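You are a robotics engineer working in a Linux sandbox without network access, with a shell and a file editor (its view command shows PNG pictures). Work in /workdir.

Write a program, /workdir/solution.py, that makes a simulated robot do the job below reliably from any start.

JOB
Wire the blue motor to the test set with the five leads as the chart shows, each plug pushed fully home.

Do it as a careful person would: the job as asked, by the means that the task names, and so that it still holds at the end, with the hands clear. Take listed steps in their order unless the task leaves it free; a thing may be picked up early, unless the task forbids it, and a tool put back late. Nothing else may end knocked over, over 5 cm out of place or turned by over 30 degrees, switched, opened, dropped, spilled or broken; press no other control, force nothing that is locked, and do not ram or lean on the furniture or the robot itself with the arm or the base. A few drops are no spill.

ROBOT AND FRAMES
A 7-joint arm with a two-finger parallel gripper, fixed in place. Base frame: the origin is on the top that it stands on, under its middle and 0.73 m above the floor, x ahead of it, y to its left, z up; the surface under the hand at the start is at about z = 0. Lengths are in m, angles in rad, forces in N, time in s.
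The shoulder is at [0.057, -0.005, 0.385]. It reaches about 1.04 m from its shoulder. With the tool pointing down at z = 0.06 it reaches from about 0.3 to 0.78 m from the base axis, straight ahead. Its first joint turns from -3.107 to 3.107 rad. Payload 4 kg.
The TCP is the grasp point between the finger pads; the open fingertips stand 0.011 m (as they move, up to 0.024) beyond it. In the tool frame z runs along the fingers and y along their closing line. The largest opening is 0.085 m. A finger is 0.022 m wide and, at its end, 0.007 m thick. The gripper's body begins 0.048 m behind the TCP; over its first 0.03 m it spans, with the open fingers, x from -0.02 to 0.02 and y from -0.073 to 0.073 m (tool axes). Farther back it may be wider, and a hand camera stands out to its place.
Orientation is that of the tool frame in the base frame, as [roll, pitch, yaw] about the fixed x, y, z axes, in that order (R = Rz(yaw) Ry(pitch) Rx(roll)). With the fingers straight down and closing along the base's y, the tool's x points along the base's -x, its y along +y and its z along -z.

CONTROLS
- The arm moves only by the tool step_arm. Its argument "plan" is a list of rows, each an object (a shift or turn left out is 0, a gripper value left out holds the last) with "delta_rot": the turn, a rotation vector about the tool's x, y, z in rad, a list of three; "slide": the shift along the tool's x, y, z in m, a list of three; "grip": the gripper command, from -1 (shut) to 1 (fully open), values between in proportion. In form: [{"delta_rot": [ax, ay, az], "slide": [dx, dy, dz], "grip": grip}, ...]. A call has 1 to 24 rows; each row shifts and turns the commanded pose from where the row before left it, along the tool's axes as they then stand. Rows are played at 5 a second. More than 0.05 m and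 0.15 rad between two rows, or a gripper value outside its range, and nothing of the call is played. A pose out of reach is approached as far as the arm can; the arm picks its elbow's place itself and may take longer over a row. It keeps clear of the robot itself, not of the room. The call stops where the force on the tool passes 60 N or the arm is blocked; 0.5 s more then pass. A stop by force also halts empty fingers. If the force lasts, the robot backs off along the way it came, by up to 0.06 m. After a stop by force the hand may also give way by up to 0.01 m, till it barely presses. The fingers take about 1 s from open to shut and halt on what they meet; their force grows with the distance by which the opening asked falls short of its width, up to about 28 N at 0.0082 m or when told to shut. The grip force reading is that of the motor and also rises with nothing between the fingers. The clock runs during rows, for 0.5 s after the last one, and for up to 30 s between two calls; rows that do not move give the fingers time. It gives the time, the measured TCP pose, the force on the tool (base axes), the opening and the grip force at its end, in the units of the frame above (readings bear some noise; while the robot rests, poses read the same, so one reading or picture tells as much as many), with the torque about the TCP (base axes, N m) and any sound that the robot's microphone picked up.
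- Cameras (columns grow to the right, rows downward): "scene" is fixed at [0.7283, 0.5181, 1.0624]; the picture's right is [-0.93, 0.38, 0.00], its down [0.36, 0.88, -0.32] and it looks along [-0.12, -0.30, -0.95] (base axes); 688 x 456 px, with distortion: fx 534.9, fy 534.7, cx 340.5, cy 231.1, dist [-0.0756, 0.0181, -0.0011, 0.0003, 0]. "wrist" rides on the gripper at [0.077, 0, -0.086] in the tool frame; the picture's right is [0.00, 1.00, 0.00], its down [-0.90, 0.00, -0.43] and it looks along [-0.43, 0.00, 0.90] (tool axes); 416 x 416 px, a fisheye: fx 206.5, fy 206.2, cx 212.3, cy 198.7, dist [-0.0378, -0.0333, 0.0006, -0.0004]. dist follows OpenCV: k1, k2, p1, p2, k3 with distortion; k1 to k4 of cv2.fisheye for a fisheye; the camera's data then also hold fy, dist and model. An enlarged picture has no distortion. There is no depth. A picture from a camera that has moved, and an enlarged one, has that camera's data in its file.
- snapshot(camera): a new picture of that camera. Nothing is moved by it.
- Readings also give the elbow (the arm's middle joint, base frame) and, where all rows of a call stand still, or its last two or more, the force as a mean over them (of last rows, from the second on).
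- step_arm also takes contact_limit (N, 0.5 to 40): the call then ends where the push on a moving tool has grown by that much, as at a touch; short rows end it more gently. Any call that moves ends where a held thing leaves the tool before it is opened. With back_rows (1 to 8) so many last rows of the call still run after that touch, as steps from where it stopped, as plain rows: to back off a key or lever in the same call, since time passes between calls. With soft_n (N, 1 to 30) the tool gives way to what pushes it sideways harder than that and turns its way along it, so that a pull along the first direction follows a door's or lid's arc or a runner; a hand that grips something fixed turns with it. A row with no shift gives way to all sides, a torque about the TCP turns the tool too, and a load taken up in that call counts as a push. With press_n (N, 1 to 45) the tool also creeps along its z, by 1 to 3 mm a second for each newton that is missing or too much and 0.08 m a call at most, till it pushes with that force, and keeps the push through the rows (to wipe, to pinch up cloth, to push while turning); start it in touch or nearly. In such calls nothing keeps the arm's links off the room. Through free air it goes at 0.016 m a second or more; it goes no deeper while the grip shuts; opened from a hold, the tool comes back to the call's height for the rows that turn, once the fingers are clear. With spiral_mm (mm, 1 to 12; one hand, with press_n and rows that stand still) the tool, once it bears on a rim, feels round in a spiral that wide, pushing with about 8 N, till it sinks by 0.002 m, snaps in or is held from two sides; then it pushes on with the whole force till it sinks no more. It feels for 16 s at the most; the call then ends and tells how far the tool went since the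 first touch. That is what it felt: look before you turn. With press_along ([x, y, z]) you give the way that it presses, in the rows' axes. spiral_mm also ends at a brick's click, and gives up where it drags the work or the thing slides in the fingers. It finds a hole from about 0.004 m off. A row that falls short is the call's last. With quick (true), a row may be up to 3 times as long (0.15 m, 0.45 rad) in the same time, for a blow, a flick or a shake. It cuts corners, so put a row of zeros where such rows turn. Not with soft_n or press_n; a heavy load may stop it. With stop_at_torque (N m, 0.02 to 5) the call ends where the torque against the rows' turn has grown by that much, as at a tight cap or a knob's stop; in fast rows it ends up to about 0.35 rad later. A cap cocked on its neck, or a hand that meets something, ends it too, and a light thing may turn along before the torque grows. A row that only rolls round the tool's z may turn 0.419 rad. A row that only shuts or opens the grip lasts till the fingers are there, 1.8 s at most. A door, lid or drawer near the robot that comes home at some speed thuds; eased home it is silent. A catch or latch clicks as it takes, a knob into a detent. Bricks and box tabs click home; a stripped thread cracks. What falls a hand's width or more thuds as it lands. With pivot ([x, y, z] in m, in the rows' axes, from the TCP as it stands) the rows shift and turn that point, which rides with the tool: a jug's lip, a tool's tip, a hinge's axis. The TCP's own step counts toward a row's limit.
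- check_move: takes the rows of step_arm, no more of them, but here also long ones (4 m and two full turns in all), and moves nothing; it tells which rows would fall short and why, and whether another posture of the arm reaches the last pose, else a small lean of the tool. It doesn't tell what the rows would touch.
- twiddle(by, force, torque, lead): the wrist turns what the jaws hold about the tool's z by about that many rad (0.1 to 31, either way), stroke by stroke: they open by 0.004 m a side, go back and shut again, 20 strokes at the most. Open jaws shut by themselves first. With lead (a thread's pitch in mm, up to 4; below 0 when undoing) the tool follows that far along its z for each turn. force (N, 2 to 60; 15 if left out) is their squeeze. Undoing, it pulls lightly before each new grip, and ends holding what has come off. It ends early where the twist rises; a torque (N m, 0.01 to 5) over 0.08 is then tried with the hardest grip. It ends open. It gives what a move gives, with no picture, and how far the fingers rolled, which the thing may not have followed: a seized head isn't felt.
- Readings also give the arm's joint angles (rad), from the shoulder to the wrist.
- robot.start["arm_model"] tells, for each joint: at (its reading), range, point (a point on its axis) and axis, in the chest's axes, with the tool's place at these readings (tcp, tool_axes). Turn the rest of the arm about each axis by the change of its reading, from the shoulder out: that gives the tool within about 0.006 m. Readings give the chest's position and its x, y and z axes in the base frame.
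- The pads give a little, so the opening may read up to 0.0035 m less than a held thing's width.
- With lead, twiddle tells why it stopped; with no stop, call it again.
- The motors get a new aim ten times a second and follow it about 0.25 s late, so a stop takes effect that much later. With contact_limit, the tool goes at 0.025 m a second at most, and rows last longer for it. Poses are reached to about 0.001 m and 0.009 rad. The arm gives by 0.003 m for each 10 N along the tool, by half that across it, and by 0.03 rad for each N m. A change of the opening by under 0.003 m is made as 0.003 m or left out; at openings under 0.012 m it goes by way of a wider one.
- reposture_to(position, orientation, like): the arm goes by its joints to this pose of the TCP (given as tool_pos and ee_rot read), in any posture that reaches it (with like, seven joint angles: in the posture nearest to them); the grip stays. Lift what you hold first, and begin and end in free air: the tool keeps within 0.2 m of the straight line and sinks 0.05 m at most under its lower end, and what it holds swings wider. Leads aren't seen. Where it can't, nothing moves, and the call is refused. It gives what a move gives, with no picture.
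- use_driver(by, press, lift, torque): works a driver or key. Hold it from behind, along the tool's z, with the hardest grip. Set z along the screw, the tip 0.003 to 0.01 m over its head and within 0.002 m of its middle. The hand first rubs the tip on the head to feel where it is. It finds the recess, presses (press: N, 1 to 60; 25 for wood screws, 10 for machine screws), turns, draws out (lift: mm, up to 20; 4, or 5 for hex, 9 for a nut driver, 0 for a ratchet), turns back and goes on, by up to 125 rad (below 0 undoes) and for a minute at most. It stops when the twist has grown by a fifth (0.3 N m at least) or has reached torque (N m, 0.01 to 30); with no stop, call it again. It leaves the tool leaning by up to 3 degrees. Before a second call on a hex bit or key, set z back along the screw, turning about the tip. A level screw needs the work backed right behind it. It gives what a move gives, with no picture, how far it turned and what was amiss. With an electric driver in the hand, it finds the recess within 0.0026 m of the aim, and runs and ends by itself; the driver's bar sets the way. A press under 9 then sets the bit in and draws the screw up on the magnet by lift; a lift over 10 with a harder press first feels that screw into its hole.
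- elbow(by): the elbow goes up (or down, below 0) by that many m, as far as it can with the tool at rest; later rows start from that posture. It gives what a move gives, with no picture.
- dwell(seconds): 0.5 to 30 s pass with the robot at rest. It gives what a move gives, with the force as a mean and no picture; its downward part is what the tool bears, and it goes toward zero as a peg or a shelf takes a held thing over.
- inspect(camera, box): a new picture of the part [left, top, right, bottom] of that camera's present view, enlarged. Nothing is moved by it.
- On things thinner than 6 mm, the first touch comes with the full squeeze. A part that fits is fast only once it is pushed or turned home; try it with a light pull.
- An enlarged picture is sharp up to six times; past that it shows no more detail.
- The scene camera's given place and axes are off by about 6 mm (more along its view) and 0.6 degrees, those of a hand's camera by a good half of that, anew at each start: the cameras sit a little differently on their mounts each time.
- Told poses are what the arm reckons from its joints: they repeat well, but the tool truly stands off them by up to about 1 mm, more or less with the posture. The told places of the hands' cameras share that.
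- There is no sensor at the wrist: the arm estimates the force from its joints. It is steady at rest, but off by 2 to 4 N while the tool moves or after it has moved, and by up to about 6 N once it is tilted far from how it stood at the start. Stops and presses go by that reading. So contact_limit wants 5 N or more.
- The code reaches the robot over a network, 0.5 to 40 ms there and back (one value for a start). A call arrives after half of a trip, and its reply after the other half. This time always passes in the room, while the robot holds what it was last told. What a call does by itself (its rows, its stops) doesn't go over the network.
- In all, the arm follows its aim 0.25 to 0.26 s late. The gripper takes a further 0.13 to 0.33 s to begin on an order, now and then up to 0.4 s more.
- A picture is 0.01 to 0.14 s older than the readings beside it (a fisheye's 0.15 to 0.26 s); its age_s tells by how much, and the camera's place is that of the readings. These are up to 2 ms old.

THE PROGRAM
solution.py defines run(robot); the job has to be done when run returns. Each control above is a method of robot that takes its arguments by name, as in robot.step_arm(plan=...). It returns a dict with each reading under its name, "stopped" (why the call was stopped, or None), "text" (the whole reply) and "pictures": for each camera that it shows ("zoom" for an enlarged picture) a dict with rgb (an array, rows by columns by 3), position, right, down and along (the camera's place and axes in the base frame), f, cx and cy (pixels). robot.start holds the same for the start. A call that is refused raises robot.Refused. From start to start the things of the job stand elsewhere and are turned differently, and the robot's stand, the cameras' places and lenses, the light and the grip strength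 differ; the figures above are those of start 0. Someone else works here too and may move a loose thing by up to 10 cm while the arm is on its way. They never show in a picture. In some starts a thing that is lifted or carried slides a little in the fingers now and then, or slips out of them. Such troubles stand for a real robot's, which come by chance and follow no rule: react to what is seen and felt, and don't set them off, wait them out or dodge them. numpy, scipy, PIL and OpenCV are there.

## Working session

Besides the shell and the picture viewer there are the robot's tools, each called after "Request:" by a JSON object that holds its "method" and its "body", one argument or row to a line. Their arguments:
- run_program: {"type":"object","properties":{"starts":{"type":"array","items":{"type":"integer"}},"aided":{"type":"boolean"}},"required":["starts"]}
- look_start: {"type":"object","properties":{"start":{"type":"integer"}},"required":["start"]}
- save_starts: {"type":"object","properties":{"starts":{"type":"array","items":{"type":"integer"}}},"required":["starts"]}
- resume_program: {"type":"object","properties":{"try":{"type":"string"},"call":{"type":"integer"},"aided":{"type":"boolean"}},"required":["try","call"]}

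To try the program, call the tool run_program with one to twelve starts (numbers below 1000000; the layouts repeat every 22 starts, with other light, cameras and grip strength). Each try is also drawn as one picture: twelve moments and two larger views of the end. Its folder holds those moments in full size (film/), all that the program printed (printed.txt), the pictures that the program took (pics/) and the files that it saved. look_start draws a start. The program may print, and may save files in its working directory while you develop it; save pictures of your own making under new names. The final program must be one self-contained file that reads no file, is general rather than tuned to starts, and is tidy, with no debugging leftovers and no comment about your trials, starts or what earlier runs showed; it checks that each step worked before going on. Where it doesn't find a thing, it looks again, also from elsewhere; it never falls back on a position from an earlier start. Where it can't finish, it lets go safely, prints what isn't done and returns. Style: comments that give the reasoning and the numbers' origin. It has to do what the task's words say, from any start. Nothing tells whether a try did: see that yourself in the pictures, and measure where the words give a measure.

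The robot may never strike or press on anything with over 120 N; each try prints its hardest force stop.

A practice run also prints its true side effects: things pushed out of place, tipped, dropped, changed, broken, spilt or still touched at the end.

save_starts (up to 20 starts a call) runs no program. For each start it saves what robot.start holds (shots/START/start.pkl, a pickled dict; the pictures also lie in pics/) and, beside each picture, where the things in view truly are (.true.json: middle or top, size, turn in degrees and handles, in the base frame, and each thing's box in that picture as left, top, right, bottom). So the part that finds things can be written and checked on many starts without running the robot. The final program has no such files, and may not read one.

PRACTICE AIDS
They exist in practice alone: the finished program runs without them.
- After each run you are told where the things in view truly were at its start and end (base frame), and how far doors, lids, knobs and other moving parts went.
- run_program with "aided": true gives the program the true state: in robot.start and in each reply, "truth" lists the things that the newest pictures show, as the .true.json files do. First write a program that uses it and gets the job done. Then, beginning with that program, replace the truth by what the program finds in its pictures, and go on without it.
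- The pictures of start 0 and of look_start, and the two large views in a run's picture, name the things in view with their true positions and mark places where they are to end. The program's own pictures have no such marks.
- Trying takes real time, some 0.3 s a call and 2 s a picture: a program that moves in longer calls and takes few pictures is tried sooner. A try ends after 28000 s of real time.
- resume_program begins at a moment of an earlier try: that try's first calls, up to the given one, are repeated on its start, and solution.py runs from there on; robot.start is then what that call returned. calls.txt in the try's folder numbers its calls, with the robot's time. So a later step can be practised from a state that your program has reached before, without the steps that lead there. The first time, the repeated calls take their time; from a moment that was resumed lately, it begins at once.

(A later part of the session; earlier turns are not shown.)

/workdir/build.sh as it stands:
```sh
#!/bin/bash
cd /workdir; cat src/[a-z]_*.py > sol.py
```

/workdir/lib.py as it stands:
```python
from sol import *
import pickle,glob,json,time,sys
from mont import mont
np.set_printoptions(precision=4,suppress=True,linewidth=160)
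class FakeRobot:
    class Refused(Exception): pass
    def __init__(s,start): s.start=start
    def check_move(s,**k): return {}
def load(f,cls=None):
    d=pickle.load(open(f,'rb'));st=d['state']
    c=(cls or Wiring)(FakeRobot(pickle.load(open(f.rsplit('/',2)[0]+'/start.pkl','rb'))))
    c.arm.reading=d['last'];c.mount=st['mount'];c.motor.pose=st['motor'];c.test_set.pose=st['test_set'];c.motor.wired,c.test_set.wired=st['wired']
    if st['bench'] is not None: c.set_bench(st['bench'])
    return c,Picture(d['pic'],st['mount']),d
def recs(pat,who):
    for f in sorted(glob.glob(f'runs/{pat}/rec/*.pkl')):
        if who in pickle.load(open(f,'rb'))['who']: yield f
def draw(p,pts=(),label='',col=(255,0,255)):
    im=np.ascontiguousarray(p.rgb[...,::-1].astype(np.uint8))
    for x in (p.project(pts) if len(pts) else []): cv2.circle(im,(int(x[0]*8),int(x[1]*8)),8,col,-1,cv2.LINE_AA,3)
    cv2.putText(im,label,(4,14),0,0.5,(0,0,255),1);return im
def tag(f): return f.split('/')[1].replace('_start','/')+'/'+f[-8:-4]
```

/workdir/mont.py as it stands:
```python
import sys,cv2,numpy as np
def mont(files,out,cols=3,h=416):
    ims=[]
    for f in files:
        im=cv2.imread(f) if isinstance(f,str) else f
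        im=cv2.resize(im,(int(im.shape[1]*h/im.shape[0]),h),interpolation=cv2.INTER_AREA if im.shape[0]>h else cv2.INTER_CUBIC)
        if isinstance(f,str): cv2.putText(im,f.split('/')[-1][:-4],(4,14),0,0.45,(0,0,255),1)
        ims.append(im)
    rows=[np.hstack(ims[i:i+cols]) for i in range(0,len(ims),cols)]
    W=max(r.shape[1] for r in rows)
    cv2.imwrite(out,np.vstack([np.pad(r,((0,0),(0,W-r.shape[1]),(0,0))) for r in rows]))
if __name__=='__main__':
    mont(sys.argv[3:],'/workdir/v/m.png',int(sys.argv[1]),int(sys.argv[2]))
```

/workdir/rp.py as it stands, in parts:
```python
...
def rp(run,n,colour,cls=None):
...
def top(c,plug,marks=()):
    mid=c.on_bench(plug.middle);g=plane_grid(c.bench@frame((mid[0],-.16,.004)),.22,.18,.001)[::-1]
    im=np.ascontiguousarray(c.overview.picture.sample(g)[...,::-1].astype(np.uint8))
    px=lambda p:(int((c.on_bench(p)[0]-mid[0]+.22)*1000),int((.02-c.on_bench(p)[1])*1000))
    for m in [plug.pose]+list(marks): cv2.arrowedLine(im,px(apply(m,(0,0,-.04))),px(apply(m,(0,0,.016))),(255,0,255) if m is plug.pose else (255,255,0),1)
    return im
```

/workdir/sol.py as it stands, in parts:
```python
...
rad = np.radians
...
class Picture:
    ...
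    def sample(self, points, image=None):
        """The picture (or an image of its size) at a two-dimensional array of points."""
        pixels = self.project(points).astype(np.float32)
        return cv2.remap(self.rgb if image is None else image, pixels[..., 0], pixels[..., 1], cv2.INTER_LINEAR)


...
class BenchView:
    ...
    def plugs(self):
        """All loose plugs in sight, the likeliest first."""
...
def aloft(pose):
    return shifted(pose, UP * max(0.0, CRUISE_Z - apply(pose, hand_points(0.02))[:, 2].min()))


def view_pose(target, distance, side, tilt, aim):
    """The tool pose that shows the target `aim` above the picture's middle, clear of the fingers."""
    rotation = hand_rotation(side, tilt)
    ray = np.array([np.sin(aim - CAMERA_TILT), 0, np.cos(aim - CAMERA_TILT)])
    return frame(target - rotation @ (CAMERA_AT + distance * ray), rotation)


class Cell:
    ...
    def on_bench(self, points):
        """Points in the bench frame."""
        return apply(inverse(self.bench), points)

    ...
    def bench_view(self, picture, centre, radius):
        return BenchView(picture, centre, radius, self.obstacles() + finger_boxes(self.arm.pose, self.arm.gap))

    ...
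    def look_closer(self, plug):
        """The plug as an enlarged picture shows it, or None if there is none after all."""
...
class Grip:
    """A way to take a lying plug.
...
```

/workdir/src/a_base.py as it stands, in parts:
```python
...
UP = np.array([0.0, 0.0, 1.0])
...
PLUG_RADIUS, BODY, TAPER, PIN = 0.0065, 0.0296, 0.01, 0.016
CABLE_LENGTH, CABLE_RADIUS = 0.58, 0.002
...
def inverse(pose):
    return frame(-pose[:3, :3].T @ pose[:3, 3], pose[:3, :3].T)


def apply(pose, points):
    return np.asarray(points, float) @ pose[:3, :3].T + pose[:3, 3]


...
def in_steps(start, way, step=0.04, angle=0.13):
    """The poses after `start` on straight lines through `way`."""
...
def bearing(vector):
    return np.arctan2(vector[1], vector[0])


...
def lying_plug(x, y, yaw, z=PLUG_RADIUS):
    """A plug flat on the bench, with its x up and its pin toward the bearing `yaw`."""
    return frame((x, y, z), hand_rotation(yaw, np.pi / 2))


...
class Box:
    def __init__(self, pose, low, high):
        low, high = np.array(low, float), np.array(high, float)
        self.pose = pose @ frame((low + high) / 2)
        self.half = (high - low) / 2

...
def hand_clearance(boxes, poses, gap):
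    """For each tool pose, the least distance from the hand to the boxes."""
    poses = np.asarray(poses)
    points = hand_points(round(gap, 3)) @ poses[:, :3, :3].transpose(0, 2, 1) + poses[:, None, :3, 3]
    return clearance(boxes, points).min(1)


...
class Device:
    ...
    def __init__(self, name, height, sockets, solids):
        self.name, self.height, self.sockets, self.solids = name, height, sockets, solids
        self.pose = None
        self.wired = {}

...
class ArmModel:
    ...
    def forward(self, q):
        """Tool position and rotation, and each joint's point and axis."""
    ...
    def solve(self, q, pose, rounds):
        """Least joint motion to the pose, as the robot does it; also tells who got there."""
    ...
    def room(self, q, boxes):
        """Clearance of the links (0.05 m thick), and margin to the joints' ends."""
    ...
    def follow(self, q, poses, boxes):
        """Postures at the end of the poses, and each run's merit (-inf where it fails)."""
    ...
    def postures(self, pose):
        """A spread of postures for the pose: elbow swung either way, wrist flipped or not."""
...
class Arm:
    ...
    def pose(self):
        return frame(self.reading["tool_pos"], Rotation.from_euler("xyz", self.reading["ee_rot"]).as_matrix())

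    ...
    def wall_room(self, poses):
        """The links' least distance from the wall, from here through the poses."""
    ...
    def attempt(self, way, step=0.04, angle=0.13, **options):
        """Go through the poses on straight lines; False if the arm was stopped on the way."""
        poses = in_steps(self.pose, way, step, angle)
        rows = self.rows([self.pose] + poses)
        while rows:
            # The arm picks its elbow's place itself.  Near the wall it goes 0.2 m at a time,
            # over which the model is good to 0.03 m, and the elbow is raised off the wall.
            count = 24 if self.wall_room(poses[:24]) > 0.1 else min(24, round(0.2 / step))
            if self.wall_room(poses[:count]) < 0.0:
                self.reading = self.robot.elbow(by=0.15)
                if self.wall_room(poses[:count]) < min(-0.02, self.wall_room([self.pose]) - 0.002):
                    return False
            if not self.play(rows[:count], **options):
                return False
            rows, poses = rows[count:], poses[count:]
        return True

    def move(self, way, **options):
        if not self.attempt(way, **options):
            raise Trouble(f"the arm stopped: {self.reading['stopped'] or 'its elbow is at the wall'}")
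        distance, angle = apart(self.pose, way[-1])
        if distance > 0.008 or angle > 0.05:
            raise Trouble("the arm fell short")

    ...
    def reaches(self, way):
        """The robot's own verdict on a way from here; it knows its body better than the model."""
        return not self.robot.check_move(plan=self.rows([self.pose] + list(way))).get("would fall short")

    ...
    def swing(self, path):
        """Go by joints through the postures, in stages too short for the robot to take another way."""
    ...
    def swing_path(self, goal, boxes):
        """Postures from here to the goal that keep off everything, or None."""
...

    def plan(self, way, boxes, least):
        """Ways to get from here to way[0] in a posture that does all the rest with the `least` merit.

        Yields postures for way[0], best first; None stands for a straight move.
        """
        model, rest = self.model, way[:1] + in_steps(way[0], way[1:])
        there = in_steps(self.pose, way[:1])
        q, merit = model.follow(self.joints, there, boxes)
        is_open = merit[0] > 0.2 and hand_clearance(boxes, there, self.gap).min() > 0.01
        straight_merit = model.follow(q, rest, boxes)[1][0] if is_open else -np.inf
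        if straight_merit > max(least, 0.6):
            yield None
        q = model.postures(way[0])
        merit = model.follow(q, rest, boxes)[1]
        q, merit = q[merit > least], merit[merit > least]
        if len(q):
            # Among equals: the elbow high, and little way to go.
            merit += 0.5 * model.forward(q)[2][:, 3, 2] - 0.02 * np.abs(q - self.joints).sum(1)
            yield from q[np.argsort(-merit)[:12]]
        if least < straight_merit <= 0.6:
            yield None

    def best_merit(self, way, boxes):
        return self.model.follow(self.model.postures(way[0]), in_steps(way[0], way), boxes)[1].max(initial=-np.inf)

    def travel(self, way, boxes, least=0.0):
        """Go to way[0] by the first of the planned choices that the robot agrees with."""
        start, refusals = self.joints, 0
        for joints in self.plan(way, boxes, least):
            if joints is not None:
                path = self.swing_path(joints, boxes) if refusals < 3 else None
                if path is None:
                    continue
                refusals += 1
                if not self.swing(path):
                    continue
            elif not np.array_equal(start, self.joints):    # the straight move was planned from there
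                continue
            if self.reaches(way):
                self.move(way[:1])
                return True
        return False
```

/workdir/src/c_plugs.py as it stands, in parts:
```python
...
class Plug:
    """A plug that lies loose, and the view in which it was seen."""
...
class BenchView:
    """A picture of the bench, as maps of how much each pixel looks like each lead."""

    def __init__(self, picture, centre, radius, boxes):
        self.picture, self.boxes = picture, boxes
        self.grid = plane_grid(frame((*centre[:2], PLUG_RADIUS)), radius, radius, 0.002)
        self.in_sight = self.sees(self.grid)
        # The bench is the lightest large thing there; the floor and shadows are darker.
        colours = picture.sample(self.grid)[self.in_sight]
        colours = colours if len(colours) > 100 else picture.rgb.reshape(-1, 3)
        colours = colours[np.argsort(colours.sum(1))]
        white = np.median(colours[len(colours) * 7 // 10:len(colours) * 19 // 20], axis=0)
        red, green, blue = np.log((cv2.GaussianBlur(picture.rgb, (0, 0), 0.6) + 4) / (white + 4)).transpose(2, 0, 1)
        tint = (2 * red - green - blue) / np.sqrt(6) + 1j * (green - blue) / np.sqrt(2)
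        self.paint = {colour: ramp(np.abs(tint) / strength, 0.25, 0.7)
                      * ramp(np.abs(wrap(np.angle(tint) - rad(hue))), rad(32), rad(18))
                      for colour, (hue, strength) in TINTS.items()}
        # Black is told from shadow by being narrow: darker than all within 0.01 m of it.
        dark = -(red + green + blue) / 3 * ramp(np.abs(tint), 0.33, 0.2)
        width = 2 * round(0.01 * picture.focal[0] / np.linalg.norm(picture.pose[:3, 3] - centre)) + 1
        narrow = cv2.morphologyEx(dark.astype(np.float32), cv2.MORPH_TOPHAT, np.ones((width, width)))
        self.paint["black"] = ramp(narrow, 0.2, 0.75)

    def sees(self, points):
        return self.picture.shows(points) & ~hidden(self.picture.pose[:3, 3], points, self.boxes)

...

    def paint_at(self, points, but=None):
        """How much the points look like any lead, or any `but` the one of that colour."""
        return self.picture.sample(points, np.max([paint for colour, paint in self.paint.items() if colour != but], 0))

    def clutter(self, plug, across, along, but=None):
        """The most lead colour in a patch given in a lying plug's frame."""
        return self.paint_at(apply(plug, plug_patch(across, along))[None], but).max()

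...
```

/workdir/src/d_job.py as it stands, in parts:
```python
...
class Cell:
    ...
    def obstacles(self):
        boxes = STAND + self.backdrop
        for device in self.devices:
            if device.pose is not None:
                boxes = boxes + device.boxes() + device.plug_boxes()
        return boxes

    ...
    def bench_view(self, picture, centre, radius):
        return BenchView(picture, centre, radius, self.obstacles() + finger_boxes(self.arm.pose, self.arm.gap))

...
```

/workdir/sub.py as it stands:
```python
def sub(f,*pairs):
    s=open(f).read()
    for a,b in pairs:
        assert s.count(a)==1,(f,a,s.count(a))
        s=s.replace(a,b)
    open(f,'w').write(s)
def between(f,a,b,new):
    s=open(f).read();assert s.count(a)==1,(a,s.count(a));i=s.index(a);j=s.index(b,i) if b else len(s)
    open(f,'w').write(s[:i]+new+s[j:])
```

```bash
cd /workdir && grep -B9 -A3 "DBG shoulder" runs/016_start26/log.txt | sed 's/q \[[^]]*\]//' | cut -c1-230 | head -44; cat > t.py <<'E'
from lib import *
f='runs/016_start22/rec/0031.pkl';c,p,d=load(f);m=c.arm.model
q=np.array([[-0.0,0.2,-0.8,2.2,0.7,0.9,-2.1]]);q=c.arm.joints
a=aloft(c.arm.pose);q=m.solve(q,a,10)[0];print(q)
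dev=c.motor;middle=apply(dev.pose,(*np.mean(list(dev.sockets.values()),axis=0),0))
b=aloft(view_pose(middle,.21,bearing(dev.pose[:3,0])+rad(90),rad(20),rad(10)))
c.arm.reading=dict(c.arm.reading)
for b in (aloft(view_pose(middle,.21,bearing(dev.pose[:3,0])+rad(90+s),rad(20),rad(10))) for s in (0,30,-30)):
  qq=q;print(b[:3,3])
  for i,P in enumerate(in_steps(a,[b])):
    qq=m.solve(qq,P,4)[0]
    if i%4==0: print(i+1,P[:3,3].round(3),qq.round(1),m.room(qq,[c.arm.wall])[0].round(3),c.on_bench(m.forward(qq)[2][0,3]).round(2))
E
python t.py
```

```text
126 step t 167.4 p [0.3603, 0.147, 0.2026] F [-1.5, -0.3, -0.5] gap 0.022  oulder/settle_at/move/attempt/play 
127 step t 168.1 p [0.3608, 0.1475, 0.2026] F [-2.1, -1.1, -0.7] gap 0.022  oulder/settle_at/move/attempt/play 
128 step t 168.8 p [0.3593, 0.1477, 0.2024] F [-3.1, -0.7, -1.1] gap 0.022  oulder/settle_at/move/attempt/play 
129 step t 170.0 p [0.3594, 0.1477, 0.2024] F [-2.8, -0.6, -0.9] gap 0.0099  wire/press_shoulder/open_to/play 
130 step t 172.0 p [0.3593, 0.1478, 0.195] F [-2.8, 0.0, 2.1] gap 0.0099  wire/press_shoulder/attempt/play ['stopped in row 6: the force on the tool changed by as much as was asked; the com']
DBG touch [-0.7  0.3  2.3]
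131 step t 172.7 p [0.3595, 0.1479, 0.1961] F [-2.9, 0.1, 5.5] gap 0.0093  wire/press_shoulder/open_to/play 
DBG gap 0.0093
132 step t 174.7 p [0.3601, 0.1477, 0.1986] F [-2.6, -0.1, 8.4] gap 0.0065  e/press_shoulder/push/attempt/play ['stopped in row 7: the force on the tool changed by as much as was asked; the com']
DBG shoulder False 0.0065 [0.1 0.2 5.9]
133 step t 176.7 p [0.36, 0.1476, 0.2005] F [-1.1, 1.0, -1.0] gap 0.022  wire/open_to/play 
134 step t 177.6 p [0.368, 0.1221, 0.2256] F [-2.0, 1.1, -2.0] gap 0.022  wire/attempt/play 
135 dwel t 178.6 p [0.3677, 0.1226, 0.2252] F [-2.1, 1.0, -1.9] gap 0.022  wire/rest 
--
176 step t 236.4 p [0.6928, 0.1867, 0.1342] F [-1.2, 0.7, -0.6] gap 0.022  e/press_shoulder/move/attempt/play 
177 step t 237.1 p [0.6949, 0.1953, 0.1339] F [-3.6, -1.0, -1.2] gap 0.022  oulder/settle_at/move/attempt/play 
178 step t 237.9 p [0.6942, 0.1965, 0.1344] F [-2.5, -0.8, -1.6] gap 0.0217  oulder/settle_at/move/attempt/play 
179 step t 239.0 p [0.6943, 0.1968, 0.1349] F [-2.5, 0.2, -0.5] gap 0.0096  wire/press_shoulder/open_to/play 
180 step t 241.4 p [0.6947, 0.196, 0.1267] F [-1.0, 0.0, 3.4] gap 0.0105  wire/press_shoulder/attempt/play 
DBG touch [ 0.3 -0.2  2.1]
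181 step t 242.5 p [0.695, 0.1961, 0.1277] F [-2.3, -0.4, 5.7] gap 0.0093  wire/press_shoulder/open_to/play 
DBG gap 0.0093
182 step t 245.3 p [0.6955, 0.1939, 0.1308] F [-3.1, -3.4, 5.6] gap 0.0031  e/press_shoulder/push/attempt/play ['stopped in row 11: the force on the tool changed by as much as was asked; the co']
DBG shoulder False 0.0031 [ 1.1 -2.3  6.2]
183 step t 247.5 p [0.6949, 0.1931, 0.1309] F [-0.1, -0.6, 0.3] gap 0.022  wire/open_to/play 
184 step t 248.6 p [0.6914, 0.1692, 0.1563] F [-3.3, -0.4, -0.5] gap 0.022  wire/attempt/play 
185 dwel t 249.6 p [0.6915, 0.1694, 0.156] F [-2.7, -0.4, -0.6] gap 0.022  wire/rest 
--
230 step t 314.7 p [0.3995, 0.1487, 0.2053] F [-1.8, 0.8, -1.3] gap 0.022  e/press_shoulder/move/attempt/play 
231 step t 315.4 p [0.3958, 0.1595, 0.2024] F [-1.5, -0.3, -0.5] gap 0.022  oulder/settle_at/move/attempt/play 
232 step t 316.2 p [0.3963, 0.1583, 0.2027] F [-2.0, -0.5, -0.3] gap 0.022  oulder/settle_at/move/attempt/play 
233 step t 317.3 p [0.3964, 0.1584, 0.2026] F [-1.7, -0.3, 0.0] gap 0.0099  wire/press_shoulder/open_to/play 
234 step t 319.4 p [0.3961, 0.1585, 0.195] F [0.0, -0.2, 0.8] gap 0.0109  wire/press_shoulder/attempt/play ['stopped in row 6: the force on the tool changed by as much as was asked; the com']
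DBG touch [-0.1 -0.3  2.3]
235 step t 320.5 p [0.3963, 0.1586, 0.1972] F [-0.9, -1.1, 5.5] gap 0.0084  wire/press_shoulder/open_to/play 
DBG gap 0.0084
236 step t 322.6 p [0.3976, 0.1576, 0.1997] F [-2.1, -2.5, 7.1] gap 0.0031  e/press_shoulder/push/attempt/play ['stopped in row 8: the force on the tool changed by as much as was asked; the com']
DBG shoulder False 0.0031 [ 1.4 -1.2  7. ]
237 step t 324.1 p [0.3979, 0.158, 0.1998] F [-0.8, 0.0, -0.6] gap 0.022  wire/open_to/play 
238 step t 325.1 p [0.4034, 0.1327, 0.226] F [-1.9, 1.4, -2.2] gap 0.022  wire/attempt/play 
239 dwel t 326.1 p [0.4034, 0.1332, 0.2265] F [-1.8, 0.6, -1.9] gap 0.022  wire/rest 
--
325 step t 432.5 p [0.6553, 0.2017, 0.1356] F [-0.4, 0.4, -0.3] gap 0.022  oulder/settle_at/move/attempt/play 
326 step t 434.0 p [0.6551, 0.2001, 0.1349] F [-2.8, 1.1, -0.2] gap 0.022  oulder/settle_at/move/attempt/play 
[[-0.0213  0.2476 -0.8491  2.2335  0.7056  0.8973 -2.1195]]
[0.3648 0.0015 0.2763]
1 [0.343 0.096 0.276] [[-0.1  0.2 -0.9  2.3  0.7  0.8 -2. ]] [0.227] [-0.52 -0.36  0.8 ]
5 [0.348 0.073 0.276] [[-0.5  0.  -1.   2.4  0.5  0.5 -1.1]] [0.228] [-0.6  -0.36  0.81]
9 [0.354 0.049 0.276] [[-0.7 -0.  -0.8  2.4 -0.2  0.4  0.4]] [0.238] [-0.62 -0.35  0.81]
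13 [0.359 0.025 0.276] [[-0.9  0.1 -0.7  2.4 -0.4  0.6  1.3]] [0.191] [-0.59 -0.38  0.8 ]
17 [0.365 0.001 0.276] [[-0.9  0.3 -0.7  2.2 -0.3  0.8  1.7]] [0.14] [-0.55 -0.43  0.79]
[0.3956 0.0005 0.2763]
1 [0.344 0.098 0.276] [[-0.1  0.2 -0.9  2.3  0.7  0.8 -2. ]] [0.227] [-0.52 -0.36  0.8 ]
5 [0.354 0.078 0.276] [[-0.5  0.1 -1.   2.4  0.6  0.5 -1.2]] [0.223] [-0.59 -0.37  0.8 ]
9 [0.365 0.059 0.276] [[-1.   0.1 -1.1  2.4 -0.   0.4  0.2]] [0.22] [-0.6  -0.37  0.81]
13 [0.375 0.039 0.276] [[-1.2  0.3 -1.3  2.3  0.1  0.5  0.7]] [0.126] [-0.57 -0.46  0.79]
17 [0.385 0.02  0.276] [[-1.2  0.6 -1.3  2.1  0.3  0.8  1.1]] [0.036] [-0.54 -0.55  0.75]
21 [0.396 0.001 0.276] [[-1.1  0.8 -1.3  1.9  0.4  1.1  1.4]] [-0.017] [-0.49 -0.61  0.69]
[0.3387 0.0177 0.2763]
1 [0.341 0.096 0.276] [[-0.1  0.2 -0.9  2.3  0.7  0.8 -2. ]] [0.227] [-0.53 -0.36  0.8 ]
5 [0.34  0.07  0.276] [[-0.5  0.  -0.9  2.4  0.5  0.5 -1.1]] [0.232] [-0.61 -0.35  0.81]
9 [0.34  0.044 0.276] [[-0.5 -0.1 -0.5  2.5 -0.3  0.4  0.5]] [0.241] [-0.63 -0.34  0.8 ]
13 [0.339 0.018 0.276] [[-0.5  0.  -0.3  2.4 -0.5  0.6  1.5]] [0.186] [-0.6  -0.35  0.81]
```

```bash
cd /workdir && cat > t.py <<'E'
from sub import *
A='src/a_base.py'
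sub(A,('''            # The arm picks its elbow's place itself.  Near the wall it goes 0.2 m at a time,
            # over which the model is good to 0.03 m, and the elbow is raised off the wall.
            count = 24 if self.wall_room(poses[:24]) > 0.1 else min(24, round(0.2 / step))
''','''            # The arm picks its elbow's place itself, and the model foresees that (to 0.03 m)
            # only for some 0.2 m.  So it goes in parts, and the elbow is raised off the wall.
            count = min(24, round(0.2 / step))
'''))
between(A,'    def plan(self',None,'''    def best_merit(self, way, boxes):
        return self.model.follow(self.model.postures(way[0]), in_steps(way[0], way), boxes)[1].max(initial=-np.inf)

    def travel(self, way, boxes, least=0.0):
        """Go to way[0] in a posture that does all the rest with the `least` merit; False if there is none."""
        model, rest, there = self.model, in_steps(way[0], way), in_steps(self.pose, way[:1])
        straight, merit = model.follow(self.joints, there, boxes)
        if (merit[0] > 0.3 and model.follow(straight, rest, boxes)[1][0] > max(least, 0.6)
                and hand_clearance(boxes, there, self.gap).min() > 0.01 and self.reaches(way)):
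            self.move(way[:1])
            if model.follow(self.joints, rest, boxes)[1][0] > max(least, 0.3):
                return True
        q = np.vstack([straight, model.postures(way[0])])
        merit = model.follow(q, rest, boxes)[1]
        if merit.max() <= least:
            return False
        # Among equals: the elbow high, and little way to go.
        liking = merit + 0.5 * model.forward(q)[2][:, 3, 2] - 0.03 * np.abs(q - self.joints).sum(1)
        paths = (self.swing_path(q[i], boxes) for i in np.argsort(-liking)[:15] if merit[i] > least)
        for path in itertools.islice((path for path in paths if path is not None), 3):
            if self.swing(path) and self.reaches(way):
                self.move(way[:1])
                return True
        return False
''')
C='src/c_plugs.py'
sub(C,('''    def __init__(self, picture, centre, radius, boxes):
        self.picture, self.boxes = picture, boxes
''','''    def __init__(self, picture, centre, radius, bench, boxes):
        self.picture, self.bench, self.boxes = picture, bench, boxes
'''),
('''        return self.picture.sample(points, np.max([paint for colour, paint in self.paint.items() if colour != but], 0))
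''','''        paint = np.max([paint for colour, paint in self.paint.items() if colour != but], 0)
        # Beyond the edge there is only the brown floor.
        return self.picture.sample(points, paint) * (apply(inverse(self.bench), points)[..., 1] < -0.005)
'''),
('''    def paint_at(self''','''    def cable(self, plug):
        """Pieces of a plug's cable, each with its distance from the plug's front, as far as it can be followed."""
        point, heading = apply(plug.pose, (0, 0, -BODY - TAPER)) * (1, 1, 0) + UP * CABLE_RADIUS, plug.yaw + np.pi
        bends, step = rad(np.arange(-42, 43, 6)), 0.008
        for back in np.arange(BODY + TAPER + step, 0.3, step):
            ways = np.c_[np.cos(heading + bends), np.sin(heading + bends), np.zeros(len(bends))]
            # Looking 0.02 m ahead bridges the places where other cables cross it.
            paint = self.picture.sample(point + ways[:, None] * np.linspace(0.003, 0.02, 10)[:, None], self.paint[plug.colour])
            best = (paint.mean(1) - 0.15 * np.abs(bends)).argmax()
            point, heading = point + step * ways[best], heading + bends[best]
            if paint[best].mean() < 0.2 or not self.sees(point):
                return
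            yield back, Plug(plug.colour, lying_plug(*point[:2], heading + np.pi, CABLE_RADIUS), paint[best].min(), self)

    def paint_at(self'''))
sub('src/d_job.py',('BenchView(picture, centre, radius, self.obstacles()','BenchView(picture, centre, radius, self.bench, self.obstacles()'))
E
python t.py && ./build.sh && cat > t.py <<'E'
from rp import *
ims=[]
for run,n,col in (('015_start25',84,'black'),('015_start25',277,'blue'),('015_start26',369,'blue'),('015_start26',423,'red'),('015_start30',102,'black'),('015_start30',155,'yellow'),('015_start30',180,'green'),('015_start31',102,'black'),('015_start31',561,'red'),('015_start34',111,'black'),('015_start34',352,'blue'),('015_start27',374,'blue')):
    c,plug=rp(run,n,col);im=top(c,plug);mid=c.on_bench(plug.middle)
    px=lambda p:(int((c.on_bench(p)[0]-mid[0]+.22)*1000),int((.02-c.on_bench(p)[1])*1000))
    g=Grip(0,0.013,0.0)
    for back,pc in c.overview.cable(plug):
        across=np.arange(0.005,0.0145,0.001)
        free=pc.view.clutter(pc.pose,np.r_[across,-across],np.linspace(-.011,.011,12),but=col)
        cv2.circle(im,px(pc.pose[:3,3]),2,(0,255,0) if free<.4 else (0,255,255) if free<.7 else (0,0,255),-1)
    cv2.putText(im,run[-2:]+col,(4,14),0,.5,(0,0,255),1);ims.append(im)
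mont(ims,'v/m.png',4,400)
E
python t.py
```

```text
Traceback (most recent call last):
  File "/workdir/t.py", line 4, in <module>
    c,plug=rp(run,n,col);im=top(c,plug);mid=c.on_bench(plug.middle)
                            ~~~^^^^^^^^
  File "/workdir/rp.py", line 19, in top
    mid=c.on_bench(plug.middle);g=plane_grid(c.bench@frame((mid[0],-.16,.004)),.22,.18,.001)[::-1]
                   ^^^^^^^^^^^
AttributeError: 'NoneType' object has no attribute 'middle'
```

View /workdir/v/m.png

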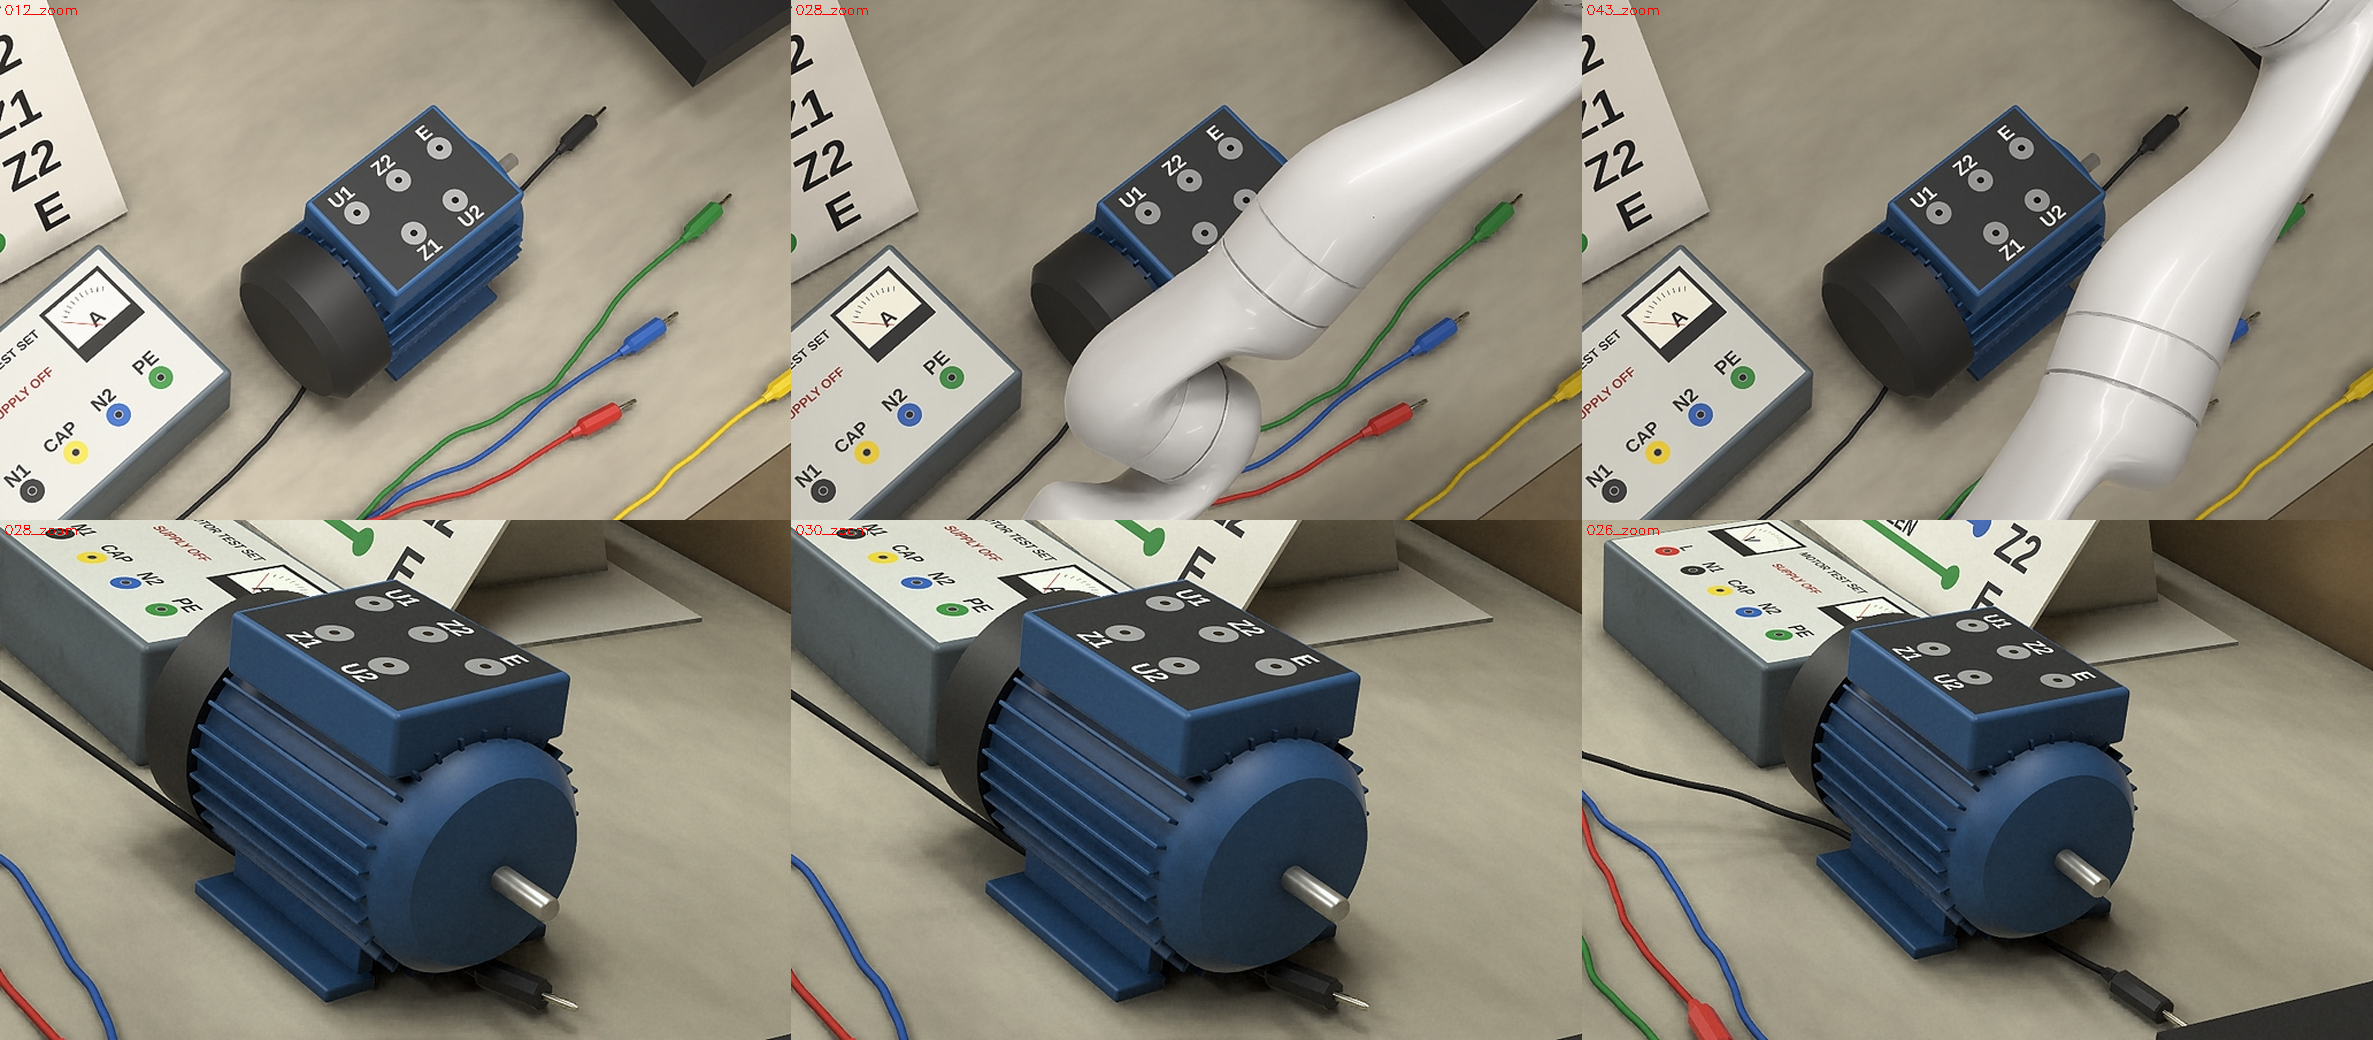

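```bash
cd /workdir && python - <<'E'
from sub import *
between('rp.py',"    ov=None\n","def top(","""    ov=None
    for f in fs:
        who=pickle.load(open(f,'rb'))['who']
        if 'overlook' in who: ov=f
        elif 'find_plug/look_closer' in who:
            c,p,d=load(ov,cls);eye=p.pose[:3,3]
            ray=p.pose[:3,:3]@[0,-np.sin(rad(15)),np.cos(rad(15))];centre=eye-ray*eye[2]/ray[2]
            c.overview=c.bench_view(p,centre,.36);c.loose=c.overview.plugs()
            c2,p2,_=load(f,cls);c.arm.reading=c2.arm.reading;c.enlarge=lambda pts:p2
            mid=p2.pose[:3,3]-p2.pose[:3,2]*p2.pose[2,3]/p2.pose[2,2]
            plug=min((x for x in c.loose if x.colour==colour),key=lambda x:np.linalg.norm(x.middle-mid))
            c.loose.remove(plug);seen=c.look_closer(plug)
            if seen: return c,seen
""")
E
rm v/m.png; python t.py
```

```text
(no output)
```

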